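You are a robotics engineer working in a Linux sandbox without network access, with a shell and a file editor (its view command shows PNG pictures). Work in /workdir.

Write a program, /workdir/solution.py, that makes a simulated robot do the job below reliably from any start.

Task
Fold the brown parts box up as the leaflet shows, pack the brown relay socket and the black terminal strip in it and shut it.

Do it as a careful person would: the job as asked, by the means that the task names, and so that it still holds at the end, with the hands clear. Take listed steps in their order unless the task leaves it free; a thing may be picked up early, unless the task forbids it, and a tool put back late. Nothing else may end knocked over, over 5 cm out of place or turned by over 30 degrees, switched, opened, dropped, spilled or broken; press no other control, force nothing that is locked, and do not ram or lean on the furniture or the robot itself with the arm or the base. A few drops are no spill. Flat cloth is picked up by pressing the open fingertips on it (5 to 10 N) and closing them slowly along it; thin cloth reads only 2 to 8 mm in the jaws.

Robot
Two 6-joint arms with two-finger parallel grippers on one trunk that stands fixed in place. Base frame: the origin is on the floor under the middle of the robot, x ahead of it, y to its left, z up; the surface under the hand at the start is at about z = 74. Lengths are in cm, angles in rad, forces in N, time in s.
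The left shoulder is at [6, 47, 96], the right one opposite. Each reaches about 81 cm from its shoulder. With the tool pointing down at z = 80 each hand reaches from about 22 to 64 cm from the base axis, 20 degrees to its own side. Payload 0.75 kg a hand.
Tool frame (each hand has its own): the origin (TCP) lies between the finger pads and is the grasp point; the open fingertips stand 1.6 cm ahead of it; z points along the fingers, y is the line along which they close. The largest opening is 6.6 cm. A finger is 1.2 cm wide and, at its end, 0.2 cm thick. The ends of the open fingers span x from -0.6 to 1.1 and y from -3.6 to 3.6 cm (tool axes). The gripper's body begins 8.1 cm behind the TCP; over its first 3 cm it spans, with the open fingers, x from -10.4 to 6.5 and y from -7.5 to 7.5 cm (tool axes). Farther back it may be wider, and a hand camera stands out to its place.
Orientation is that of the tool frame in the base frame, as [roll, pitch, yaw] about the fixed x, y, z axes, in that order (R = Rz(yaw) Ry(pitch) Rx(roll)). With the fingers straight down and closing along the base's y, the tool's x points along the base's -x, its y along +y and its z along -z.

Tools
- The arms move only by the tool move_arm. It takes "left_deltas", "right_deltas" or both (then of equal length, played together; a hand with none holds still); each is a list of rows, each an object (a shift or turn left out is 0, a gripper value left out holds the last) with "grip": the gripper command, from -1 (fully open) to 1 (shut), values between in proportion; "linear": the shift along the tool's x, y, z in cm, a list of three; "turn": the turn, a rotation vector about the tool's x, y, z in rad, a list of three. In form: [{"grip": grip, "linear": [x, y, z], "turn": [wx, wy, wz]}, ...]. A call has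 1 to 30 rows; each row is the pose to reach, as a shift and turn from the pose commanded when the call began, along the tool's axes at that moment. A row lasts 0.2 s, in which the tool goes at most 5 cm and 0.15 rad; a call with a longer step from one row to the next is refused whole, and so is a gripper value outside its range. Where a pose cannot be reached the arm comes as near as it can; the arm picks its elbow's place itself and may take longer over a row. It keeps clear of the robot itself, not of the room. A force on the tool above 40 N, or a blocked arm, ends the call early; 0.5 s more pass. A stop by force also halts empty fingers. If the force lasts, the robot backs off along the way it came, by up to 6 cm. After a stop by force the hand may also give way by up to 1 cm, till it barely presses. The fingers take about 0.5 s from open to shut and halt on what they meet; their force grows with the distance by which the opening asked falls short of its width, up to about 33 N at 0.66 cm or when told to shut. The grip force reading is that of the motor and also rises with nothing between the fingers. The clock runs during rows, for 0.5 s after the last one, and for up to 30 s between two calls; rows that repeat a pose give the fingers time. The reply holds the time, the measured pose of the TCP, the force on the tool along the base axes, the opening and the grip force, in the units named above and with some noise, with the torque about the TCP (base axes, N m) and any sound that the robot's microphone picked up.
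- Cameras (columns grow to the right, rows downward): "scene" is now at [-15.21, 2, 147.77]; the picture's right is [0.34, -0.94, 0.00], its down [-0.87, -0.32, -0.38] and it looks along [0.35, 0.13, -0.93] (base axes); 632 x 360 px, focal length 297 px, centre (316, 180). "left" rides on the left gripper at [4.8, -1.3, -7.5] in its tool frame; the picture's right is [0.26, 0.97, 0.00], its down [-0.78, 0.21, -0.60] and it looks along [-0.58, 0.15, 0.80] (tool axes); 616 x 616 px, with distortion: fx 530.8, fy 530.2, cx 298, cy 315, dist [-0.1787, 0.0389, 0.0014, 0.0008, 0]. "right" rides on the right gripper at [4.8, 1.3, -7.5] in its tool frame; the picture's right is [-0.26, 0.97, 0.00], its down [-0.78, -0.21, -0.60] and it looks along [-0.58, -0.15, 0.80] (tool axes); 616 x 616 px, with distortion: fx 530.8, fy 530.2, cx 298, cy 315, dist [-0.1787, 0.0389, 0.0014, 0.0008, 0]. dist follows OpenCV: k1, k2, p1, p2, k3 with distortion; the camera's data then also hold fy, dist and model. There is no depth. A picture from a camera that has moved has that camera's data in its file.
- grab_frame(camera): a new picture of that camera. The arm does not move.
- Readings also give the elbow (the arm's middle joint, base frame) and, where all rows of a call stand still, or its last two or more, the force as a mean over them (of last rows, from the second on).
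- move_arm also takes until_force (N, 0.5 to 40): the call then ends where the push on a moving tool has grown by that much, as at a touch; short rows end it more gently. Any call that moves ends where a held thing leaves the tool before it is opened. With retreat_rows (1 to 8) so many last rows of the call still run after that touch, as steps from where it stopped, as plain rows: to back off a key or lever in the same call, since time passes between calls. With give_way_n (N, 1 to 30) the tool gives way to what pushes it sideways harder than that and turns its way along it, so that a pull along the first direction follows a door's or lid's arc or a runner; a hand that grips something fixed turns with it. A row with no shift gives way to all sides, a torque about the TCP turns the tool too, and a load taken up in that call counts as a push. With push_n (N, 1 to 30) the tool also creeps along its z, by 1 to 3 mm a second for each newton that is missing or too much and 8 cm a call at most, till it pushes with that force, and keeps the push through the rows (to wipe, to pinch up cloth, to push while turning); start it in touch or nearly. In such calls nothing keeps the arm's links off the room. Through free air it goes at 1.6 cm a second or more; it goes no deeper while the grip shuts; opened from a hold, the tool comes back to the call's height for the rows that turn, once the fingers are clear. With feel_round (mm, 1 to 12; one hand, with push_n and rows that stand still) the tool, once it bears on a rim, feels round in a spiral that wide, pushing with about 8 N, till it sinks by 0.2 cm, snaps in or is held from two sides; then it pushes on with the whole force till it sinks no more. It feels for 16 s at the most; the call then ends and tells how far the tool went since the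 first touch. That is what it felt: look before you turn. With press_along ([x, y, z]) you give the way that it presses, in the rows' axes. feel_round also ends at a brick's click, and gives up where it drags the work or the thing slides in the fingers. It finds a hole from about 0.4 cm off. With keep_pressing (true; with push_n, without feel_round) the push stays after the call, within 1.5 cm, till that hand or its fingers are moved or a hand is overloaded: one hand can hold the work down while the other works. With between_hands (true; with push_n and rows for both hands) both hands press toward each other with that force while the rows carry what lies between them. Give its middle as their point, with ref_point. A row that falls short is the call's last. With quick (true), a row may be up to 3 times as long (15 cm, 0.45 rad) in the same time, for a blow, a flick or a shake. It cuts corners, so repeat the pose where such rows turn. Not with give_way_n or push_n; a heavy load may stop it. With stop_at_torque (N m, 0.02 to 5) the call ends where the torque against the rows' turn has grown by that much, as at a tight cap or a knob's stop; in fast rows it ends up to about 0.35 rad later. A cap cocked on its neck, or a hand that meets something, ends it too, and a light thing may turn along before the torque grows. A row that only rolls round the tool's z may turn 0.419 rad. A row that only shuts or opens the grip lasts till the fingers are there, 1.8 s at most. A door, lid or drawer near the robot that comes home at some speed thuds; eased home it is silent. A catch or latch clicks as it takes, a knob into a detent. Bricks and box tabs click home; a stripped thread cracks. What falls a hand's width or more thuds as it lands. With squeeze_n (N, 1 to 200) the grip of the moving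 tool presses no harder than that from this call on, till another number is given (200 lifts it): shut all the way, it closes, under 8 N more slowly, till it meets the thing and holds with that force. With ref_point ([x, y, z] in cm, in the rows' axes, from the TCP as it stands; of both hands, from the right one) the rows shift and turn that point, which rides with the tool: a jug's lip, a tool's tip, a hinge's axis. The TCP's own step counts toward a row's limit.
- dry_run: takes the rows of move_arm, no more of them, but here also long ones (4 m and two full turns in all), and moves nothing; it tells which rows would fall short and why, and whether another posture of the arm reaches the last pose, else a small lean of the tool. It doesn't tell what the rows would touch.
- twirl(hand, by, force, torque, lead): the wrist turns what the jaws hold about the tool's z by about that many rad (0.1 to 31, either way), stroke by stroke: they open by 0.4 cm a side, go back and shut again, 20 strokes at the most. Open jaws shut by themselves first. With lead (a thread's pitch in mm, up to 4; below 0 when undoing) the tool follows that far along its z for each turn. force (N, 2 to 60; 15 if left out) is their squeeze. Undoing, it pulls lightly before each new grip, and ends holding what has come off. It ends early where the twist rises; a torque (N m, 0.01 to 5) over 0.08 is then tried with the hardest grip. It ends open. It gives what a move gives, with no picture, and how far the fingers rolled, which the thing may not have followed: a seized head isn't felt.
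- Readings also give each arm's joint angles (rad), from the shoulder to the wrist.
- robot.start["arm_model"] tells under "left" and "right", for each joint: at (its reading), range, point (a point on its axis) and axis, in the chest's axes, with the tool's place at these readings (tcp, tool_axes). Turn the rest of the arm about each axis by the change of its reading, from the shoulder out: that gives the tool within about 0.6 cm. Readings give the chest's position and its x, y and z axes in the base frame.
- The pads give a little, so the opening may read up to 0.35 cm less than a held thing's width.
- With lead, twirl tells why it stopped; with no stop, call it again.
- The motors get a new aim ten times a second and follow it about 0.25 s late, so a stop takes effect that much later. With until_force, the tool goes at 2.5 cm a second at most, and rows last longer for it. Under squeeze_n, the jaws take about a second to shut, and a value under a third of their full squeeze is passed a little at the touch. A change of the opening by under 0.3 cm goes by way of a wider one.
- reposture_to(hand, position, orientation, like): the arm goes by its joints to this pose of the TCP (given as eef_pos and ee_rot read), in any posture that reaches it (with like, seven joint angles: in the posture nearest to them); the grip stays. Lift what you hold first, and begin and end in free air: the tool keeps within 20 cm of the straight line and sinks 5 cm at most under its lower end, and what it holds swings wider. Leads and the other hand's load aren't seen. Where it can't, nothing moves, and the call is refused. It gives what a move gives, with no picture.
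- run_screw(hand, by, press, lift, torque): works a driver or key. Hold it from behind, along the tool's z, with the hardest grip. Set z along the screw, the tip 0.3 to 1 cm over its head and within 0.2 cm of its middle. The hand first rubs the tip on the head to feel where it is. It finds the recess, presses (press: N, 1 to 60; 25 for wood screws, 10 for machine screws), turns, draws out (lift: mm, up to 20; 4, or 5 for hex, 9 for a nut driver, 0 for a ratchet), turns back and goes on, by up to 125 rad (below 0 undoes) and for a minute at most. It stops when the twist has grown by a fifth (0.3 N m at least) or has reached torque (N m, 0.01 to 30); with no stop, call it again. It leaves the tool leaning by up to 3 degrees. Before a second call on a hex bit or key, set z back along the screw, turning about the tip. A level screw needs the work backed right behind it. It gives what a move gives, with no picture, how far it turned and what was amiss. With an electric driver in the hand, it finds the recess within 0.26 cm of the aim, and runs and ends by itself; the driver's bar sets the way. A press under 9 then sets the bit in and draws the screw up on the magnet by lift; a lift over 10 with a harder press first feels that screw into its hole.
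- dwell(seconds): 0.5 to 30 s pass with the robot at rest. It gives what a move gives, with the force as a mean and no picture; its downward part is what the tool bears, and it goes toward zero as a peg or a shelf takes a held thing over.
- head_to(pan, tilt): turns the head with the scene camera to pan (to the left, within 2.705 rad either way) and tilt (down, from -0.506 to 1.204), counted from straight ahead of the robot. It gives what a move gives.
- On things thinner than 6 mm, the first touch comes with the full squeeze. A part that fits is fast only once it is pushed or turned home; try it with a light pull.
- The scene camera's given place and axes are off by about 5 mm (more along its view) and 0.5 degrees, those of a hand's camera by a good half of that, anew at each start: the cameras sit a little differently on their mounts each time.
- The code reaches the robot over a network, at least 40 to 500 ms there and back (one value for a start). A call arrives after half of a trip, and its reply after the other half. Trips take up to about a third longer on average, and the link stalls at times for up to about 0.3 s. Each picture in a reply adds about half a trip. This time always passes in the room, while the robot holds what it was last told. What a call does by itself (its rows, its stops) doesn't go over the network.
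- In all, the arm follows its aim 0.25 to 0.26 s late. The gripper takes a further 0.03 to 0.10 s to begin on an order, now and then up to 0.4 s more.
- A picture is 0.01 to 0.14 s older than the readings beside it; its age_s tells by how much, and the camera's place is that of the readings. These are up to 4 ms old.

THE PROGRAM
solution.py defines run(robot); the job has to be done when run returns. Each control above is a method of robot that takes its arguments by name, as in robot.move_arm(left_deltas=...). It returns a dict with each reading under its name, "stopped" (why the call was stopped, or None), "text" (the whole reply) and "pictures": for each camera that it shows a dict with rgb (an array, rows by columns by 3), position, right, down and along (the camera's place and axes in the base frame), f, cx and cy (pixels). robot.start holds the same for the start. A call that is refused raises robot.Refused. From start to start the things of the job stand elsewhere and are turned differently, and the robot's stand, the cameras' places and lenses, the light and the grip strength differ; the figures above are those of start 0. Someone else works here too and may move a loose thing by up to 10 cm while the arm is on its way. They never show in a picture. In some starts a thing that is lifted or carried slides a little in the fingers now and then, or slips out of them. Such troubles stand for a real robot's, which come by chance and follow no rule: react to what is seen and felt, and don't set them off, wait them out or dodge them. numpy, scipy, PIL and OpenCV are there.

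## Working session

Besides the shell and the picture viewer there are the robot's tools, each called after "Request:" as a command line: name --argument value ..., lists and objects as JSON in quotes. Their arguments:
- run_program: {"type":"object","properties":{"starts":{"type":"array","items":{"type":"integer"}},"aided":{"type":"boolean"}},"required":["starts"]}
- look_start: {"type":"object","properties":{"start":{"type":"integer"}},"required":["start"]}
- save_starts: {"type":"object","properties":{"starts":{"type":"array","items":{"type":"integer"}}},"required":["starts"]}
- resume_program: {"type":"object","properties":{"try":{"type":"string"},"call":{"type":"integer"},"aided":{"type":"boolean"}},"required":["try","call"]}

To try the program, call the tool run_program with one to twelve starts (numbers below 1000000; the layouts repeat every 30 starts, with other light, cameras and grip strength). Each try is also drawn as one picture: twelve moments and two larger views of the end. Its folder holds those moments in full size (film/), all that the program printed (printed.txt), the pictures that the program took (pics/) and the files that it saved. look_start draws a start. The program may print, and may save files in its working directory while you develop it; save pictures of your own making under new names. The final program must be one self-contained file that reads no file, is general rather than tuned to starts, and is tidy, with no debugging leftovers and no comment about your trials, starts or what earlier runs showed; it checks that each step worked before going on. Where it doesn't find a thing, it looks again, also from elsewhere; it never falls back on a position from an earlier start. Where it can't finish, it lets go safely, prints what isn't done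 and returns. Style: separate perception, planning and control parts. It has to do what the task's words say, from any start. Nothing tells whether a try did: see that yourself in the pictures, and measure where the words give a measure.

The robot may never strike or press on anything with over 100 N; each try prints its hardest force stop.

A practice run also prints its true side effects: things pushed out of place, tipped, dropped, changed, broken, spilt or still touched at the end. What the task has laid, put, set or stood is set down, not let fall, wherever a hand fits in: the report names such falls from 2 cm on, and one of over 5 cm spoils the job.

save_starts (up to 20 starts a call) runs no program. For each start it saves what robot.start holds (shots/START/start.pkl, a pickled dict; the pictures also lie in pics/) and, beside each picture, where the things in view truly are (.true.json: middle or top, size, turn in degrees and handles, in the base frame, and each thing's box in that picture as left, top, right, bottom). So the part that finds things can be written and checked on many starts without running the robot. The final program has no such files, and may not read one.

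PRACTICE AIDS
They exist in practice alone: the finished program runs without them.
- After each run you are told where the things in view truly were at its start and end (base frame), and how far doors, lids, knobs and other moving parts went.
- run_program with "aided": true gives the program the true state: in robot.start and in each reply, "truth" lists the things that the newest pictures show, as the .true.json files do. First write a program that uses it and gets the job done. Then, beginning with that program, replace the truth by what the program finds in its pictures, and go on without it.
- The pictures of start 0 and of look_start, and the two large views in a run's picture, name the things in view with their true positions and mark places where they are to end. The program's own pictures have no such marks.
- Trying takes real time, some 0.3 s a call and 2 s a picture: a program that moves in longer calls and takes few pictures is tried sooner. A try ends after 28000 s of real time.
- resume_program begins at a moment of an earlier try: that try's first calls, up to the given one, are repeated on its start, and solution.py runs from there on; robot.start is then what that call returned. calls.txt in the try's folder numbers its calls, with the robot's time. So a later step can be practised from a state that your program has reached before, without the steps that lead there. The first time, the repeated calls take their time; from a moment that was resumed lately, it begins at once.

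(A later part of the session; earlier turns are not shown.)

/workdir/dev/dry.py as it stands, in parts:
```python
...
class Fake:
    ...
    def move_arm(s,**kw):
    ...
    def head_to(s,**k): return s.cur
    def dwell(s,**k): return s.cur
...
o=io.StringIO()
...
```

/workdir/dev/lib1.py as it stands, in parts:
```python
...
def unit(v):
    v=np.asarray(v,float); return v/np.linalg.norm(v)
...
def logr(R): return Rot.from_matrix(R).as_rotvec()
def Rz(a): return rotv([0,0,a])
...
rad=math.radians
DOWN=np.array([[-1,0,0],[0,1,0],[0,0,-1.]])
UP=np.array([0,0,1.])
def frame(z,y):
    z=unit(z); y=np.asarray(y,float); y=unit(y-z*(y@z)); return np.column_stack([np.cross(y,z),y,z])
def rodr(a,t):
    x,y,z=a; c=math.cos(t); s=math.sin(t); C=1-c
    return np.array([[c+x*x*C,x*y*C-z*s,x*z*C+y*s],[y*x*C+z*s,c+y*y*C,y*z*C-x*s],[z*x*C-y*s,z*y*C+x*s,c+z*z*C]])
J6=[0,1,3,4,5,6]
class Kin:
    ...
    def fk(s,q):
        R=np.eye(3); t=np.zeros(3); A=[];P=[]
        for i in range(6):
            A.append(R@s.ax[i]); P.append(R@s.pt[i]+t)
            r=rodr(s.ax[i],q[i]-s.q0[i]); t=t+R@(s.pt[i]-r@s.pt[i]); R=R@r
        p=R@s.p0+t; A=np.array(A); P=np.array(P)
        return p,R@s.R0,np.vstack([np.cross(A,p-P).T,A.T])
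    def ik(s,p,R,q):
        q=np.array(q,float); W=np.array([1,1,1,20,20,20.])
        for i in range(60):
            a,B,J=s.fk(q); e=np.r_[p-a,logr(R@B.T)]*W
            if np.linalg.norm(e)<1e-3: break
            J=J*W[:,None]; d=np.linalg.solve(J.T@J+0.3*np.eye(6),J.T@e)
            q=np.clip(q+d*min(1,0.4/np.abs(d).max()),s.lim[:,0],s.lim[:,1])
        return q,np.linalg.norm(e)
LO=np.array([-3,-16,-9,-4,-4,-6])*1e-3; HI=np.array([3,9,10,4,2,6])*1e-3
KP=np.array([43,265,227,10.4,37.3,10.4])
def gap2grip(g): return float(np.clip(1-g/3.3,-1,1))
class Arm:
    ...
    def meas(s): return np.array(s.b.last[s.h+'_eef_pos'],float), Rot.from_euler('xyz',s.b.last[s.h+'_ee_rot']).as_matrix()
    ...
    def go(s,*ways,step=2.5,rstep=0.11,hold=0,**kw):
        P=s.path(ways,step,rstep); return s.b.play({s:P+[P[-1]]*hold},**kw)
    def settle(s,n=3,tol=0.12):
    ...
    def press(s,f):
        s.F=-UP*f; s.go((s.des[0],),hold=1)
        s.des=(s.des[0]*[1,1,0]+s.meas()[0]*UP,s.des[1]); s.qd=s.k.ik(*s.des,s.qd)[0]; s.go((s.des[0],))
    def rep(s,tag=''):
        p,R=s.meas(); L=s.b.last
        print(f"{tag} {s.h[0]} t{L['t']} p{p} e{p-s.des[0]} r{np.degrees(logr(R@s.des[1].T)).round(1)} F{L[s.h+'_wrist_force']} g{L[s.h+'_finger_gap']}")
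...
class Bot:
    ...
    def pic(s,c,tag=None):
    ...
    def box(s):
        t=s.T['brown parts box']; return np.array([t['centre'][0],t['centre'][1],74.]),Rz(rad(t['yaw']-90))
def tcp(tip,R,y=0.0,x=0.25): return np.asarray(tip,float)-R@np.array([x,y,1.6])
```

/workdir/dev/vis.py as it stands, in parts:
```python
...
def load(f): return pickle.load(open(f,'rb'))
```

Request:
run_program --starts '[24]' --aided true

```text
start 24: the program ran to its end; ended at 27 s after 24 calls; force stops 0; side effects: lot box is still touched; picture: runs/006_start24/film.png
truly, at the start (base frame, cm): brown parts box middle [39.2, -4.7, 74.1], turned -178.0 degrees; brown relay socket middle [46.5, 21.1, 75.9], turned 173.0 degrees; brown parts box inside top [39.2, -4.9, 74.3], turned -178.0 degrees; black terminal strip middle [49.0, 31.2, 75.9], turned -112.0 degrees; brown parts box inner wall middle [38.6, 11.8, 74.1], turned to -0.0 degrees (shut 90.0, open 0.0); brown parts box wall top middle [38.7, 8.8, 74.1], turned to -0.0 degrees (shut 90.0, open 0.0); order board middle [47.7, 26.5, 74.5], turned 168.0 degrees; brown parts box front wall middle [38.9, 5.7, 74.1], turned to -0.0 degrees (shut 90.0, open 0.0); brown parts box right side middle [27.3, -5.1, 74.1], turned to -0.0 degrees (shut 90.0, open 0.0); brown parts box back wall middle [39.6, -15.1, 74.1], turned to -0.0 degrees (shut 90.0, open 0.0); brown parts box right front ear middle [27.0, 5.1, 74.1], turned to -0.0 degrees (shut 90.0, open 0.0); brown parts box right back ear middle [27.7, -15.4, 74.1], turned to 0.0 degrees (shut 90.0, open 0.0); brown parts box left front ear middle [50.8, 6.0, 74.1], turned to -0.0 degrees (shut 90.0, open 0.0); brown parts box left side middle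 [51.2, -4.3, 74.1], turned to -0.0 degrees (shut 90.0, open 0.0); brown parts box left back ear middle [51.5, -14.5, 74.1], turned to 0.0 degrees (shut 90.0, open 0.0); brown parts box lid middle [40.0, -25.0, 74.1], turned to 0.0 degrees (shut 90.0, open 0.0)
truly, at the end (base frame, cm): brown parts box middle [39.2, -4.7, 74.1], turned -178.0 degrees; brown relay socket middle [46.5, 21.1, 75.9], turned 173.0 degrees; brown parts box inside top [39.2, -4.9, 74.3], turned -178.0 degrees; black terminal strip middle [49.0, 31.2, 75.9], turned -112.0 degrees; brown parts box front wall middle [38.9, 5.7, 74.1], turned to 0.0 degrees (shut 90.0, open 0.0); brown parts box right back ear middle [27.7, -15.4, 74.2], turned to -0.0 degrees (shut 90.0, open 0.0); brown parts box right side middle [27.3, -5.1, 74.2], turned to 0.0 degrees (shut 90.0, open 0.0); brown parts box wall top middle [38.7, 8.8, 74.2], turned to -0.0 degrees (shut 90.0, open 0.0); brown parts box left front ear middle [50.8, 6.0, 74.1], turned to 0.0 degrees (shut 90.0, open 0.0); brown parts box inner wall middle [38.6, 11.9, 74.2], turned to -0.0 degrees (shut 90.0, open 0.0); brown parts box left side middle [51.1, -4.3, 74.1], turned to 0.0 degrees (shut 90.0, open 0.0); brown parts box back wall middle [39.6, -15.1, 74.1], turned to 0.0 degrees (shut 90.0, open 0.0); brown parts box right front ear middle [27.0, 5.1, 74.2], turned to 0.0 degrees (shut 90.0, open 0.0); brown parts box right lid wing middle [29.2, -25.7, 74.2], turned to 0.0 degrees (shut 90.0, open 0.0); brown parts box left back ear middle [51.5, -14.5, 74.2], turned to 0.0 degrees (shut 90.0, open 0.0); brown parts box lid middle [40.0, -25.0, 74.2], turned to -0.0 degrees (shut 90.0, open 0.0)
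truly, parts that move: brown parts box inner wall turns from 90 (shut) to 0 (open) degrees: -0 at the start, -0 to -0 on the way, -0 at the end; brown parts box wall top turns from 90 (shut) to 0 (open) degrees: -0 at the start, -0 to -0 on the way, -0 at the end; brown parts box front wall turns from 90 (shut) to 0 (open) degrees: -0 at the start, -0 to -0 on the way, 0 at the end; brown parts box right side turns from 90 (shut) to 0 (open) degrees: -0 at the start, -0 to -0 on the way, 0 at the end; brown parts box back wall turns from 90 (shut) to 0 (open) degrees: -0 at the start, -0 to -0 on the way, 0 at the end; brown parts box right front ear turns from 90 (shut) to 0 (open) degrees: -0 at the start, -0 to -0 on the way, 0 at the end; brown parts box right back ear turns from 90 (shut) to 0 (open) degrees: 0 at the start, 0 to 0 on the way, -0 at the end; brown parts box left front ear turns from 90 (shut) to 0 (open) degrees: -0 at the start, -0 to -0 on the way, 0 at the end
b l t8.0 p[41.84  2.05 76.33] e[ 0.15  0.19 -0.09] r[ 0.3  0.1 -0.1] F[-0.2, 0.8, -3.1] g0.0
hold l t10.6 p[41.85  2.06 75.8 ] e[ 0.16  0.2  -0.01] r[ 0.8 -0.1 -0.3] F[-0.5, 0.2, 12.4] g0.0
b r t18.4 p[ 26.89 -11.17  76.97] e[ 0.05 -0.06  0.08] r[-0.  -0.2 -0.2] F[0.7, 0.6, 0.9] g6.59
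#1 above:  [39.2, -4.7, 74.1] -178.0 0
down r t19.8 p[ 26.8  -11.25  75.95] e[-0.04 -0.14  0.26] r[-0.2  0.2 -0.2] F[-2.1, -2.9, 7.2] g6.59
push r t21.6 p[ 26.81 -11.04  75.89] e[-1.72  0.01  0.1 ] r[-1.1  0.9  1.9] F[-14.8, -13.4, 19.1] g6.59
#2 push:  [39.2, -4.7, 74.1] -178.0 0
20 r t23.3 p[ 28.78 -10.87  77.76] e[-0.    0.17  0.2 ] r[ 0.1 -0.3 -0. ] F[-1.1, -0.3, -1.7] g6.59
#3 20:  [39.2, -4.7, 74.1] -178.0 0
45 r t25.1 p[ 30.68 -10.85  78.93] e[-0.02  0.12  0.36] r[ 0.5 -0.2  0.1] F[-1.8, -2.1, -0.5] g6.59
#4 45:  [39.2, -4.7, 74.1] -178.0 0
#5 rel:  [39.2, -4.7, 74.1] -178.0 0
```

```bash
cd /workdir; python3 dev/show.py - 1-4
```

```text
(no output)
```

View /workdir/tmp/s.png

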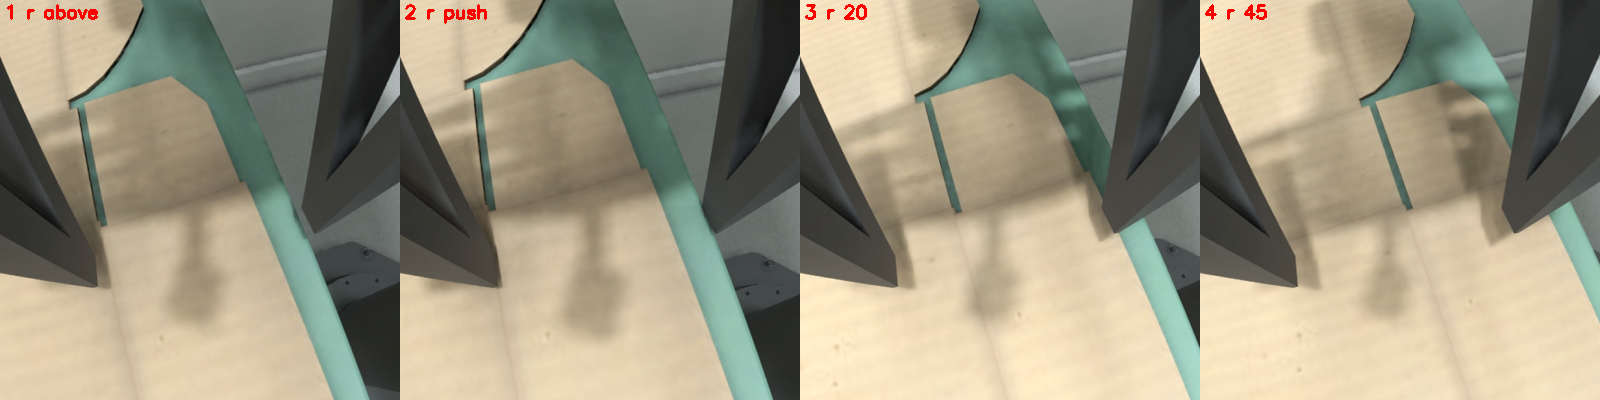

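```bash
cd /workdir; cat > dev/a5.py <<'E'
exec(open('dev/lib1.py').read())
D=pickle.load(open('runs/004_start24/log.pkl','rb')); L=D['log']
K=Kin(D['model']['right'],np.array([0,0,96.]))
H={'full':[], 'lin':[], 'dls':[]};Y=[]
for l in L[:-4]:
    if l['h']!='right': continue
    r=l['read']; q=np.array(r['right_joint angles'])[J6]
    qm=K.ik(np.array(r['right_eef_pos']),Rot.from_euler('xyz',r['right_ee_rot']).as_matrix(),q)[0]
    p,R,J=K.fk(q); e=K.ik(*l['cmd'],q)[0]-qm; J[:3]/=100
    H['full'].append(-np.linalg.inv(J.T)*e); H['lin'].append(-np.linalg.pinv(J[:3].T)*e); Y.append(np.r_[r['right_wrist_force'],r['right_torque']])
    if l['tag'] in('press73.5','press74.5','press77.0','hyst1.5'): print(l['tag'],Y[-1],e*1000)
Y=np.array(Y)
for n,rows in(('full',slice(0,3)),('full',slice(3,6)),('lin',slice(0,3))):
    A=np.concatenate([h[rows] for h in H[n]]); y=Y[:,rows].ravel(); k=np.linalg.lstsq(A,y,rcond=None)[0]; print(n,rows,k,np.std(y-A@k),np.std(y))
for f in ('005','006'):
    import glob
    for h,qd,c,qm in pickle.load(open(glob.glob(f'runs/{f}*/log.pkl')[0],'rb'))[:0]: print(h,c*1000,(qd+c-qm)*1000)
E
python3 dev/a5.py
```

```text
press77.0 [-0.9  -1.5   0.7   0.02 -0.01 -0.05] [-1.85  9.52  3.9  -1.86 -3.59 -1.24]
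press74.5 [-5.8  -6.4  15.6  -0.14  0.23  0.05] [ -1.77  26.64   4.19  -3.42 -19.47  -0.42]
press73.5 [-8.1  -8.6  24.3  -0.17  0.34  0.04] [ -2.17  43.    10.93  -4.19 -27.58  -0.25]
press74.5 [-2.6  -1.8  12.7   0.07  0.04  0.  ] [-2.16 21.62 14.15 -4.14 -9.42 -2.26]
press77.0 [ 3.6   4.3  -3.2   0.03  0.02  0.  ] [ -0.7  -19.37   8.65  -5.92  -0.58   0.97]
hyst1.5 [-4.1  -4.4   0.7   0.03 -0.02 -0.06] [-2.11  8.69 -7.48 -5.26 -0.43 -1.18]
full slice(0, 3, None) [ 31.47 128.76  11.26 -37.11  62.65 -11.68] 2.737292801540582 4.893518534389696
full slice(3, 6, None) [-3.56 -1.82  0.04  1.44  4.69  0.97] 0.05135644004334258 0.06887552184749701
lin slice(0, 3, None) [   51.12   129.66   148.68    52.39   208.9  20908.14] 1.9773906579905323 4.893518534389696
```

```bash
cd /workdir; cat > dev/e4.py <<'E'
def run(robot):
    b=Bot(robot); L,R=b.L,b.R
    RR=DOWN; out=[]
    R.go((tcp([48,-47,85],RR),RR,0)); R.go((tcp([48,-47,74.3],RR),)); R.settle(); R.press(25); R.rep('pr')
    base=R.k.ik(*R.cmd,R.qd)[0]
    for j,a in ((0,.02),(1,.02),(2,.02),(3,.06),(4,.025),(5,.03)):
        for f in (.5,1,.5,0,-.5,-1,-.5,0):
            q=base.copy(); q[j]+=a*f; pc,Rc,_=R.k.fk(q); p0,R0=R.cmd
            b.last=robot.move_arm(right_deltas=[dict(linear=list(R0.T@(pc-p0)),turn=list(logr(R0.T@Rc)))]); R.cmd=(pc,Rc)
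            qm=R.k.ik(*R.meas(),R.q())[0]; J=R.k.fk(qm)[2]
            out.append((j,q-qm,J[:3].T@np.array(b.last['right_wrist_force'])/100+J[3:].T@np.array(b.last['right_torque']),R.meas()[0],b.last['right_wrist_force']))
    R.F*=0; R.go((tcp([48,-47,85],RR),))
    pickle.dump(out,open('log.pkl','wb'))
    for j in range(6):
        print(j,[(int(o[1][j]*1000),round(float(o[2][j]),2)) for o in out if o[0]==j])
E
cat dev/lib1.py dev/e4.py > solution.py; python3 dev/dry.py 24
```

```text
pr r t10.2 p[ 46.99 -46.94  73.06] e[-1.26  0.06 -1.4 ] r[-0.1  2.5 -0. ] F[0.1, -0.4, -0.4] g0.0

Traceback (most recent call last):
  File "/workdir/dev/dry.py", line 30, in <module>
    with contextlib.redirect_stdout(o): G['run'](f)
                                        ~~~~~~~~^^^
  File "<string>", line 130, in run
  File "/workdir/dev/dry.py", line 21, in move_arm
    s.cur[h+'_eef_pos']=list(p);s.cur[h+'_ee_rot']=list(Rot.from_matrix(R).as_euler('xyz'));s.cur[h+'_joint angles']=list(np.insert(q,2,0)); s.cur[h+'_finger_gap']=round((1-r['grip'])*3.3,2)
                                                                                                                                                                             ~^^^^^^^^
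KeyError: 'grip'
```

Request:
run_program --starts '[26]'

```text
start 26: the program ran to its end; ended at 52 s after 55 calls; force stops 0; side effects: none; picture: runs/007_start26/film.png
truly, at the start (base frame, cm): brown parts box middle [44.0, -20.6, 74.1], turned 170.0 degrees; brown relay socket middle [57.8, 24.1, 75.9], turned 55.0 degrees; brown parts box inside top [44.0, -20.7, 74.3], turned 170.0 degrees; black terminal strip middle [65.7, 17.2, 75.9], turned 130.0 degrees; brown parts box right side middle [32.3, -18.5, 74.1], turned to -0.0 degrees (shut 90.0, open 0.0); brown parts box right front ear middle [34.1, -8.4, 74.1], turned to -0.0 degrees (shut 90.0, open 0.0); brown parts box front wall middle [45.8, -10.3, 74.1], turned to -0.0 degrees (shut 90.0, open 0.0); brown parts box right back ear middle [30.5, -28.6, 74.1], turned to 0.0 degrees (shut 90.0, open 0.0); brown parts box back wall middle [42.2, -30.8, 74.1], turned to -0.0 degrees (shut 90.0, open 0.0); folded blue t-shirt middle [50.1, 74.9, 76.9], turned -179.0 degrees; brown parts box wall top middle [46.4, -7.2, 74.1], turned to -0.0 degrees (shut 90.0, open 0.0); brown parts box inner wall middle [46.9, -4.2, 74.1], turned to -0.0 degrees (shut 90.0, open 0.0); folded blue t-shirt middle [50.6, 74.3, 74.9], turned 179.0 degrees; brown parts box left side middle [55.8, -22.6, 74.1], turned to -0.0 degrees (shut 90.0, open 0.0); brown parts box left front ear middle [57.5, -12.5, 74.1], turned to -0.0 degrees (shut 90.0, open 0.0); brown parts box left back ear middle [54.0, -32.7, 74.1], turned to 0.0 degrees (shut 90.0, open 0.0)
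truly, at the end (base frame, cm): brown parts box middle [43.8, -20.7, 74.2], turned 170.0 degrees; brown relay socket middle [57.8, 24.1, 75.9], turned 55.0 degrees; brown parts box inside top [43.8, -20.9, 74.3], turned 170.0 degrees; black terminal strip middle [65.7, 17.2, 75.9], turned 130.0 degrees; brown parts box left lid wing middle [50.7, -43.0, 74.2], turned to 0.3 degrees (shut 90.0, open 0.0); brown parts box lid middle [40.2, -40.7, 74.1], turned to 0.0 degrees (shut 90.0, open 0.0); brown parts box lid flap middle [38.5, -50.0, 74.2], turned to 0.3 degrees (shut 90.0, open 0.0); brown parts box left back ear middle [53.7, -32.9, 74.2], turned to -0.0 degrees (shut 90.0, open 0.0); brown parts box back wall middle [42.0, -31.0, 74.2], turned to -0.0 degrees (shut 90.0, open 0.0); brown parts box right lid wing middle [29.5, -39.1, 74.2], turned to 0.0 degrees (shut 90.0, open 0.0); brown parts box left side middle [55.5, -22.9, 74.2], turned to 0.1 degrees (shut 90.0, open 0.0); brown parts box right back ear middle [30.3, -28.7, 74.2], turned to -0.0 degrees (shut 90.0, open 0.0); folded blue t-shirt middle [50.1, 74.9, 76.9], turned -179.0 degrees; folded blue t-shirt middle [50.6, 74.3, 74.9], turned 179.0 degrees; brown parts box right side middle [32.1, -18.6, 74.2], turned to -0.0 degrees (shut 90.0, open 0.0); brown parts box left front ear middle [57.4, -12.8, 74.2], turned to 0.0 degrees (shut 90.0, open 0.0)
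truly, parts that move: brown parts box right side turns from 90 (shut) to 0 (open) degrees: -0 at the start, -0 to -0 on the way, -0 at the end; brown parts box right front ear turns from 90 (shut) to 0 (open) degrees: -0 at the start, -0 to -0 on the way, -0 at the end; brown parts box front wall turns from 90 (shut) to 0 (open) degrees: -0 at the start, -0 to -0 on the way, -0 at the end; brown parts box right back ear turns from 90 (shut) to 0 (open) degrees: 0 at the start, 0 to 0 on the way, -0 at the end; brown parts box back wall turns from 90 (shut) to 0 (open) degrees: -0 at the start, -0.1 to -0 on the way, -0 at the end; brown parts box wall top turns from 90 (shut) to 0 (open) degrees: -0 at the start, -0 to -0 on the way, -0 at the end; brown parts box inner wall turns from 90 (shut) to 0 (open) degrees: -0 at the start, -0 to -0 on the way, -0 at the end; brown parts box left side turns from 90 (shut) to 0 (open) degrees: -0 at the start, -0 to 0.1 on the way, 0.1 at the end
pr r t8.8 p[ 48.07 -47.    75.85] e[-0.18  0.   -0.01] r[ 0.4  0.1 -0.1] F[7.9, -0.7, 14.0] g0.0
0 [(10, -1.34), (20, -1.3), (10, -0.69), (0, -0.43), (-8, 0.57), (-14, 1.4), (-4, 0.11), (4, -0.34)]
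1 [(39, -10.14), (48, -11.13), (38, -10.69), (29, -8.31), (20, -6.77), (11, -5.19), (21, -6.16), (31, -8.35)]
2 [(28, -6.69), (33, -7.68), (25, -5.11), (18, -3.89), (12, -2.79), (6, -1.46), (16, -3.11), (23, -4.73)]
3 [(-9, -0.54), (2, -0.79), (-24, -0.1), (-23, 0.03), (-31, 0.18), (-35, 0.43), (-18, -0.35), (-3, -0.32)]
4 [(7, -0.89), (12, -1.04), (0, -0.63), (-11, 0.17), (-21, 0.43), (-23, 1.34), (-11, 0.71), (0, -0.15)]
5 [(28, -0.11), (16, -0.17), (4, 0.05), (0, 0.12), (-6, 0.15), (10, 0.09), (18, -0.1), (15, -0.14)]
```

```bash
cd /workdir; sed -i 's/KP=np.array(\[43,265,227,10.4,37.3,10.4\])/KP=np.array([85,220,220,25,55,10])/' dev/lib1.py
cat > dev/e3.py <<'E'
def run(robot):
    b=Bot(robot); L,R=b.L,b.R
    robot.head_to(pan=0,tilt=0.9)
    c,B=b.box(); U,W=B[:,0],B[:,1]
    X=lambda u,w,z: c+B@np.array([u,w,z])
    lean=unit([6,47,0]-c*[1,1,0]); RL=frame(-UP*math.cos(.5)-lean*math.sin(.5),np.cross(-lean,-UP)*-1)
    if RL[2,0]>0: RL=RL@Rz(math.pi)
    L.go((tcp(X(6,-3,10),RL),RL,0)); L.go((tcp(X(6,-3,0.9),RL),)); L.settle()
    L.go((tcp(X(6,-3,0.4),RL),)); L.press(14); L.rep('hold')
    RR=rodr(U,-rad(9))@rodr(W,-rad(8))@frame(-UP,-W)
    tip=lambda u,w,z,g=6.6: tcp(X(u,w,z),RR,y=-g/2)
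    u0=-5.5
    R.go((tip(u0,15.1,12),RR,6.6)); R.go((tip(u0,15.1,1.0),)); R.settle(); R.rep('b')
    R.go((tip(u0,15.1,0.0),),step=0.4); R.rep('down'); b.pic('right','down')
    R.go((R.des[0],None,5.4),(R.des[0],None,4.8),(R.des[0],None,4.2),(R.des[0],None,3.6),hold=2); R.rep('push'); b.pic('right','push')
    def arc(a,r): return tip(u0,9.15+r*math.cos(rad(a)),r*math.sin(rad(a)),3.6)
    R.go(*[(arc(a,4.5),) for a in (6,10,15,20)],step=0.5); R.rep('20'); b.pic('right','20')
    R.go(*[(arc(a,r),) for a,r in ((25,4.4),(30,4.2),(35,4.0),(45,3.8))],step=0.5); R.rep('45'); b.pic('right','45')
    R.go((arc(20,7.5),),step=0.7); b.pic('right','rel')
    pickle.dump(b.log,open('log.pkl','wb'))
E
cat dev/lib1.py dev/e3.py > solution.py; python3 dev/dry.py 24
```

```text
dry ok t 24.8 calls 18
```

Request:
run_program --starts '[24]' --aided true

```text
start 24: the program ran to its end; ended at 28 s after 24 calls; force stops 0; side effects: lot box is still touched; picture: runs/008_start24/film.png
truly, at the start (base frame, cm): brown parts box middle [39.2, -4.7, 74.1], turned -178.0 degrees; brown relay socket middle [46.5, 21.1, 75.9], turned 173.0 degrees; brown parts box inside top [39.2, -4.9, 74.3], turned -178.0 degrees; black terminal strip middle [49.0, 31.2, 75.9], turned -112.0 degrees; brown parts box inner wall middle [38.6, 11.8, 74.1], turned to -0.0 degrees (shut 90.0, open 0.0); brown parts box wall top middle [38.7, 8.8, 74.1], turned to -0.0 degrees (shut 90.0, open 0.0); order board middle [47.7, 26.5, 74.5], turned 168.0 degrees; brown parts box front wall middle [38.9, 5.7, 74.1], turned to -0.0 degrees (shut 90.0, open 0.0); brown parts box right side middle [27.3, -5.1, 74.1], turned to -0.0 degrees (shut 90.0, open 0.0); brown parts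 box back wall middle [39.6, -15.1, 74.1], turned to -0.0 degrees (shut 90.0, open 0.0); brown parts box right front ear middle [27.0, 5.1, 74.1], turned to -0.0 degrees (shut 90.0, open 0.0); brown parts box right back ear middle [27.7, -15.4, 74.1], turned to 0.0 degrees (shut 90.0, open 0.0); brown parts box left front ear middle [50.8, 6.0, 74.1], turned to -0.0 degrees (shut 90.0, open 0.0); brown parts box left side middle [51.2, -4.3, 74.1], turned to -0.0 degrees (shut 90.0, open 0.0); brown parts box left back ear middle [51.5, -14.5, 74.1], turned to 0.0 degrees (shut 90.0, open 0.0); brown parts box lid middle [40.0, -25.0, 74.1], turned to 0.0 degrees (shut 90.0, open 0.0)
truly, at the end (base frame, cm): brown parts box middle [39.5, -4.7, 74.1], turned -177.0 degrees; brown relay socket middle [46.5, 21.1, 75.9], turned 173.0 degrees; brown parts box inside top [39.5, -4.9, 74.3], turned -177.0 degrees; black terminal strip middle [49.0, 31.2, 75.9], turned -112.0 degrees; brown parts box front wall middle [38.9, 5.7, 74.2], turned to 0.2 degrees (shut 90.0, open 0.0); brown parts box right back ear middle [28.2, -15.7, 74.2], turned to 0.0 degrees (shut 90.0, open 0.0); brown parts box right side middle [27.6, -5.4, 74.2], turned to 1.1 degrees (shut 90.0, open 0.0); brown parts box wall top middle [38.7, 8.8, 74.2], turned to -0.0 degrees (shut 90.0, open 0.0); brown parts box left front ear middle [50.8, 6.2, 74.2], turned to 0.1 degrees (shut 90.0, open 0.0); brown parts box inner wall middle [38.5, 11.8, 74.2], turned to -0.0 degrees (shut 90.0, open 0.0); brown parts box left side middle [51.4, -4.1, 74.2], turned to 0.1 degrees (shut 90.0, open 0.0); brown parts box right front ear middle [27.0, 4.8, 74.2], turned to 0.1 degrees (shut 90.0, open 0.0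); brown parts box right lid wing middle [29.9, -26.0, 74.2], turned to 0.0 degrees (shut 90.0, open 0.0); brown parts box back wall middle [40.1, -15.2, 74.2], turned to 0.0 degrees (shut 90.0, open 0.0); brown parts box left back ear middle [51.9, -14.3, 74.2], turned to 0.1 degrees (shut 90.0, open 0.0); brown parts box lid middle [40.6, -25.0, 74.2], turned to -0.0 degrees (shut 90.0, open 0.0)
truly, parts that move: brown parts box inner wall turns from 90 (shut) to 0 (open) degrees: -0 at the start, -0 to -0 on the way, -0 at the end; brown parts box wall top turns from 90 (shut) to 0 (open) degrees: -0 at the start, -0 to -0 on the way, -0 at the end; brown parts box front wall turns from 90 (shut) to 0 (open) degrees: -0 at the start, -0 to 0.2 on the way, 0.2 at the end; brown parts box right side turns from 90 (shut) to 0 (open) degrees: -0 at the start, -0 to 1.1 on the way, 1.1 at the end; brown parts box back wall turns from 90 (shut) to 0 (open) degrees: -0 at the start, -0 to -0 on the way, 0 at the end; brown parts box right front ear turns from 90 (shut) to 0 (open) degrees: -0 at the start, -0 to 0.1 on the way, 0.1 at the end; brown parts box right back ear turns from 90 (shut) to 0 (open) degrees: 0 at the start, 0 to 0 on the way, 0 at the end; brown parts box left front ear turns from 90 (shut) to 0 (open) degrees: -0 at the start, -0 to 0.1 on the way, 0.1 at the end
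hold l t10.6 p[41.65  1.99 75.8 ] e[-0.04  0.13  0.  ] r[ 0.5  0.1 -0.5] F[-0.4, -0.9, 17.8] g0.0
b r t18.2 p[ 27.44 -10.93  77.25] e[0.11 0.16 0.2 ] r[ 0.2 -0.2 -0. ] F[1.3, 0.8, 1.3] g6.59
down r t19.4 p[ 27.42 -10.99  76.22] e[0.09 0.1  0.17] r[ 0.1 -0.3  0.4] F[0.5, 0.4, 2.0] g6.59
#1 down:  [39.2, -4.7, 74.1] -178.0 0
push r t22.1 p[ 26.93 -11.02  75.98] e[-0.4   0.07 -0.07] r[-0.2  0.1  0.5] F[-1.9, -0.5, 1.0] g3.64
#2 push:  [39.5, -4.7, 74.1] -177.0 0
20 r t23.7 p[ 27.64 -10.86  77.64] e[0.07 0.22 0.29] r[ 0.2 -0.3  0.3] F[-0.4, 0.0, -2.3] g3.64
#3 20:  [39.5, -4.7, 74.1] -177.0 0
45 r t25.5 p[ 29.17 -10.86  78.7 ] e[0.06 0.17 0.2 ] r[ 0.2 -0.3 -0. ] F[-0.9, -0.6, -1.9] g3.64
#4 45:  [39.5, -4.7, 74.1] -177.0 0
#5 rel:  [39.5, -4.7, 74.1] -177.0 0
```

```bash
cd /workdir; python3 dev/show.py - 1-4
```

```text
(no output)
```

View /workdir/tmp/s.png

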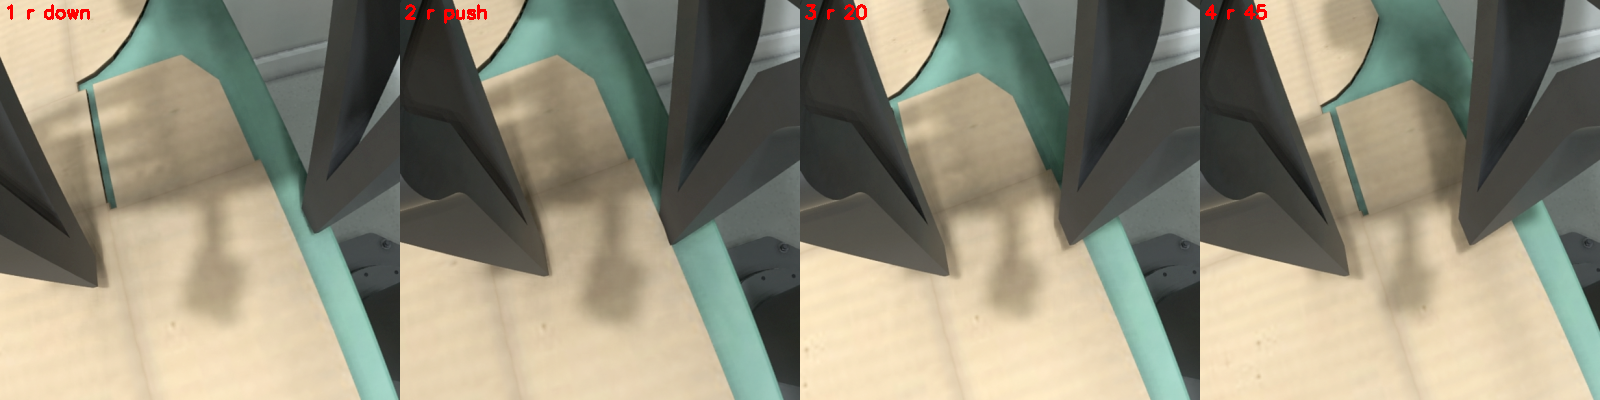

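```bash
cd /workdir; cat > dev/e3.py <<'E'
def run(robot):
    b=Bot(robot); L,R=b.L,b.R
    robot.head_to(pan=0,tilt=0.9)
    c,B=b.box(); U,W=B[:,0],B[:,1]
    X=lambda u,w,z: c+B@np.array([u,w,z])
    L.go(([30,35,100],DOWN))
    RR=rodr(U,-rad(2.6))@frame(-UP,-W)
    tip=lambda u,w,z,g=6.6: tcp(X(u,w,z),RR,y=-g/2)
    u0=0
    R.go((tip(u0,15.3,12),RR,6.6)); R.go((tip(u0,15.3,0.8),)); R.settle(); R.rep('b')
    R.go((tip(u0,15.3,0.2),),step=0.4); R.press(16); R.rep('down'); b.pic('right','down')
    R.go((R.des[0],None,5.3),hold=6,squeeze_n=7); R.rep('sq'); b.pic('right','sq')
    p0,R0=R.meas(); piv=p0+R0@[0.25,b.last['right_finger_gap']/2,1.6]; p0,R0=R.des
    def rot(a):
        T=rodr(U,rad(a)); return piv+T@(p0-piv),T@R0
    R.F=-UP*12
    for a0,a1 in((0,8),(8,20),(20,35),(35,50)):
        R.go(*[rot(a) for a in np.linspace(a0,a1,6)[1:]]); R.rep(a1); b.pic('right',a1)
    R.go((R.des[0],None,6.6),hold=3); b.pic('right','open')
    R.F=UP*0; R.go((R.des[0]-5*R.des[1][:,2],)); b.pic('right','rel'); b.pic('scene','rel')
    robot.dwell(seconds=5); b.pic('scene','rel')
E
cat dev/lib1.py dev/e3.py > solution.py; python3 dev/dry.py 24
```

```text
59 71.56] e[-0.56 -1.22 -2.18] r[-2.5  1.5 -0.2] F[0.1, -0.4, -0.4] g5.3
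#2 sq:  [39.2, -4.7, 74.1] -178.0 0
8 r t16.0 p[27.4  -6.21 72.32] e[-0.29 -0.86 -1.67] r[-1.9  1.   0.3] F[0.1, -0.4, -0.4] g5.3
#3 8:  [39.2, -4.7, 74.1] -178.0 0
20 r t17.6 p[28.49 -6.18 72.47] e[-0.06 -0.86 -1.75] r[-1.7  0.3  0.6] F[0.1, -0.4, -0.4] g5.3
#4 20:  [39.2, -4.7, 74.1] -178.0 0
35 r t19.2 p[29.84 -6.22 72.27] e[ 0.18 -0.94 -1.99] r[-1.8 -0.6  0.8] F[0.1, -0.4, -0.4] g5.3
#5 35:  [39.2, -4.7, 74.1] -178.0 0

Traceback (most recent call last):
  File "/workdir/dev/dry.py", line 30, in <module>
    with contextlib.redirect_stdout(o): G['run'](f)
                                        ~~~~~~~~^^^
  File "<string>", line 139, in run
  File "<string>", line 72, in go
  File "<string>", line 101, in play
  File "<string>", line 64, in rows
RuntimeError: right unreachable [30.75 -5.25 74.  ] z=[-0.74 -0.03 -0.68] q=[0.82 1.22 0.74 0.56 1.77 2.29] e=1.76
```

Request:
run_program --starts '[24]' --aided true

```text
start 24: the program ran to its end; ended at 34 s after 25 calls; force stops 0; side effects: none; picture: runs/009_start24/film.png
truly, at the start (base frame, cm): brown parts box middle [39.2, -4.7, 74.1], turned -178.0 degrees; brown relay socket middle [46.5, 21.1, 75.9], turned 173.0 degrees; brown parts box inside top [39.2, -4.9, 74.3], turned -178.0 degrees; black terminal strip middle [49.0, 31.2, 75.9], turned -112.0 degrees; brown parts box inner wall middle [38.6, 11.8, 74.1], turned to -0.0 degrees (shut 90.0, open 0.0); brown parts box wall top middle [38.7, 8.8, 74.1], turned to -0.0 degrees (shut 90.0, open 0.0); order board middle [47.7, 26.5, 74.5], turned 168.0 degrees; brown parts box front wall middle [38.9, 5.7, 74.1], turned to -0.0 degrees (shut 90.0, open 0.0); brown parts box right side middle [27.3, -5.1, 74.1],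 turned to -0.0 degrees (shut 90.0, open 0.0); brown parts box back wall middle [39.6, -15.1, 74.1], turned to -0.0 degrees (shut 90.0, open 0.0); brown parts box right front ear middle [27.0, 5.1, 74.1], turned to -0.0 degrees (shut 90.0, open 0.0); brown parts box right back ear middle [27.7, -15.4, 74.1], turned to 0.0 degrees (shut 90.0, open 0.0); brown parts box left front ear middle [50.8, 6.0, 74.1], turned to -0.0 degrees (shut 90.0, open 0.0); brown parts box left side middle [51.2, -4.3, 74.1], turned to -0.0 degrees (shut 90.0, open 0.0); brown parts box left back ear middle [51.5, -14.5, 74.1], turned to 0.0 degrees (shut 90.0, open 0.0); brown parts box lid middle [40.0, -25.0, 74.1], turned to 0.0 degrees (shut 90.0, open 0.0)
truly, at the end (base frame, cm): brown parts box middle [39.0, -4.4, 74.2], turned -178.0 degrees; brown relay socket middle [46.5, 21.1, 75.9], turned 173.0 degrees; black terminal strip middle [49.0, 31.2, 75.9], turned -112.0 degrees; brown parts box right side middle [27.0, -4.9, 74.2], turned to 0.1 degrees (shut 90.0, open 0.0); brown parts box right front ear middle [26.6, 5.3, 74.2], turned to 0.0 degrees (shut 90.0, open 0.0); brown parts box front wall middle [38.5, 6.0, 74.2], turned to 0.1 degrees (shut 90.0, open 0.0); brown parts box right back ear middle [27.5, -15.2, 74.2], turned to 0.1 degrees (shut 90.0, open 0.0); brown parts box back wall middle [39.4, -14.8, 74.1], turned to -0.0 degrees (shut 90.0, open 0.0); brown parts box wall top middle [38.4, 9.1, 74.2], turned to -0.0 degrees (shut 90.0, open 0.0); brown parts box inner wall middle [38.3, 12.1, 74.2], turned to -0.0 degrees (shut 90.0, open 0.0); brown parts box left side middle [50.9, -3.9, 74.1], turned to -0.0 degrees (shut 90.0, open 0.0); brown parts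 box left front ear middle [50.4, 6.3, 74.1], turned to -0.0 degrees (shut 90.0, open 0.0); brown parts box left back ear middle [51.3, -14.2, 74.2], turned to 0.1 degrees (shut 90.0, open 0.0); brown parts box right lid wing middle [29.0, -25.5, 74.2], turned to 0.1 degrees (shut 90.0, open 0.0); brown parts box lid middle [39.8, -24.7, 74.1], turned to 0.0 degrees (shut 90.0, open 0.0); brown parts box left lid wing middle [50.6, -24.6, 74.1], turned to -0.0 degrees (shut 90.0, open 0.0)
truly, parts that move: brown parts box inner wall turns from 90 (shut) to 0 (open) degrees: -0 at the start, -0 to -0 on the way, -0 at the end; brown parts box wall top turns from 90 (shut) to 0 (open) degrees: -0 at the start, -0 to -0 on the way, -0 at the end; brown parts box front wall turns from 90 (shut) to 0 (open) degrees: -0 at the start, -0 to 0.1 on the way, 0.1 at the end; brown parts box right side turns from 90 (shut) to 0 (open) degrees: -0 at the start, -0 to 0.1 on the way, 0.1 at the end; brown parts box back wall turns from 90 (shut) to 0 (open) degrees: -0 at the start, -0 to 0.1 on the way, -0 at the end; brown parts box right front ear turns from 90 (shut) to 0 (open) degrees: -0 at the start, -0 to -0 on the way, 0 at the end; brown parts box right back ear turns from 90 (shut) to 0 (open) degrees: 0 at the start, 0 to 0.1 on the way, 0.1 at the end; brown parts box left front ear turns from 90 (shut) to 0 (open) degrees: -0 at the start, -0 to -0 on the way, -0 at the end
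b r t8.6 p[27.21 -5.35 76.64] e[0.07 0.02 0.09] r[-0.1 -0.1  0.1] F[0.3, -0.2, 1.4] g6.59
down r t11.4 p[27.16 -5.37 75.92] e[ 0.02  0.   -0.01] r[ 0.  -0.2 -0. ] F[2.4, 1.7, 23.7] g6.55
#1 down:  [39.2, -4.7, 74.1] -178.0 0
sq r t18.3 p[26.94 -5.38 75.9 ] e[-0.2  -0.01 -0.03] r[ 0.  -0.1  0.1] F[-0.9, -1.9, 24.2] g5.89
#2 sq:  [38.7, -4.6, 74.1] -177.0 0
8 r t20.1 p[27.31 -5.41 76.25] e[-0.06 -0.05 -0.06] r[-0.1 -0.5  0.3] F[-3.3, -4.2, 16.1] g5.33
#3 8:  [38.7, -4.6, 74.1] -177.0 0
20 r t21.9 p[27.71 -5.45 76.77] e[-0.11 -0.1  -0.03] r[-0.5 -0.6  0.5] F[-5.1, -7.4, 18.9] g5.25
#4 20:  [38.7, -4.6, 74.1] -177.0 0
35 r t23.6 p[28.44 -5.47 77.28] e[-0.06 -0.15  0.  ] r[-0.8 -0.5  1.1] F[-7.4, -8.6, 20.9] g5.15
#5 35:  [38.7, -4.6, 74.1] -177.0 0
50 r t25.4 p[29.33 -5.31 77.56] e[ 0.04 -0.01  0.01] r[-1.  -1.3  1. ] F[-7.8, -8.7, 22.1] g5.09
#6 50:  [38.8, -4.5, 74.1] -177.0 0
#7 open:  [38.8, -4.5, 74.1] -177.0 0
#8 rel:  [39.0, -4.4, 74.2] -178.0 0
#9 rel:  [39.0, -4.4, 74.2] -178.0 0
#10 rel:  [39.0, -4.4, 74.2] -178.0 0
```

```bash
cd /workdir; python3 dev/show.py - 1-8
```

```text
(no output)
```

View /workdir/tmp/s.png

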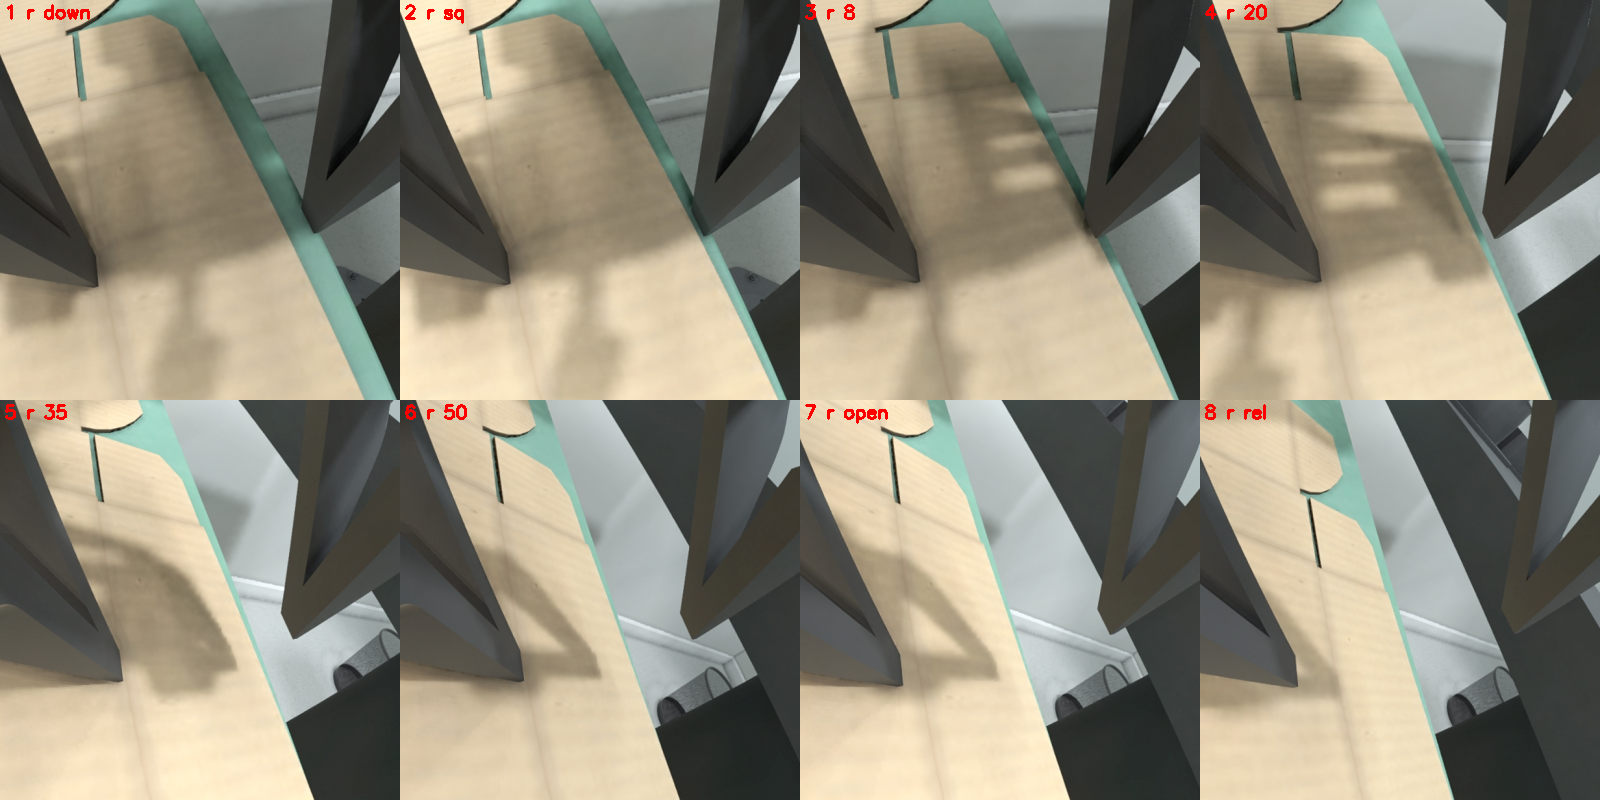

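```bash
cd /workdir; cat > dev/e3.py <<'E'
def run(robot):
    b=Bot(robot); L,R=b.L,b.R
    robot.head_to(pan=0,tilt=0.9)
    L.go(([30,35,100],DOWN))
    for tilt,sq in((2.6,14),(4,22)):
        c,B=b.box(); U,W=B[:,0],B[:,1]
        X=lambda u,w,z: c+B@np.array([u,w,z])
        RR=rodr(U,-rad(tilt))@frame(-UP,-W)
        tip=lambda u,w,z,g=6.6: tcp(X(u,w,z),RR,y=-g/2)
        u0=0
        R.go((tip(u0,15.1,5),RR,6.6),squeeze_n=200); R.go((tip(u0,15.1,0.8),)); R.settle()
        R.go((tip(u0,15.1,0.2),),step=0.4); R.press(18); R.rep('down')
        R.go((R.des[0],None,5.0),hold=2,squeeze_n=sq); R.rep('sq'); print(b.last['right_finger_force'],b.last['right_torque']); b.pic('right','sq')
        p0,R0=R.meas(); piv=p0+R0@[0.25,b.last['right_finger_gap']/2,1.6]; p0,R0=R.des
        def rot(a):
            T=rodr(U,rad(a)); return piv+T@(p0-piv),T@R0
        for a0,a1 in((0,3),(3,6),(6,20)):
            R.go(*[rot(a) for a in np.linspace(a0,a1,6)[1:]]); R.rep(a1); print(b.last['right_finger_force'],b.last['right_torque']); b.pic('right',a1)
        if b.T['brown parts box right side']['now']>10: break
        R.F=UP*0; R.go((R.des[0]+3*UP,)); b.pic('scene')
    else: return
    for a0,a1 in((20,35),(35,50)):
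        R.go(*[rot(a) for a in np.linspace(a0,a1,6)[1:]]); R.rep(a1); b.pic('right',a1)
    R.F=-UP*4; R.go((R.des[0],None,6.6),hold=3,squeeze_n=200); b.pic('right','open')
    R.F=UP*0; R.go((R.des[0]-5*R.des[1][:,2],)); b.pic('right','rel')
    robot.dwell(seconds=5); b.pic('scene','rel')
E
cat dev/lib1.py dev/e3.py > solution.py; sed -i "s/s.cur\[h+'_eef_pos'\]=list(p)/p=p.copy(); s.cur[h+'_eef_pos']=list(p)/" dev/dry.py
```

```text
(no output)
```

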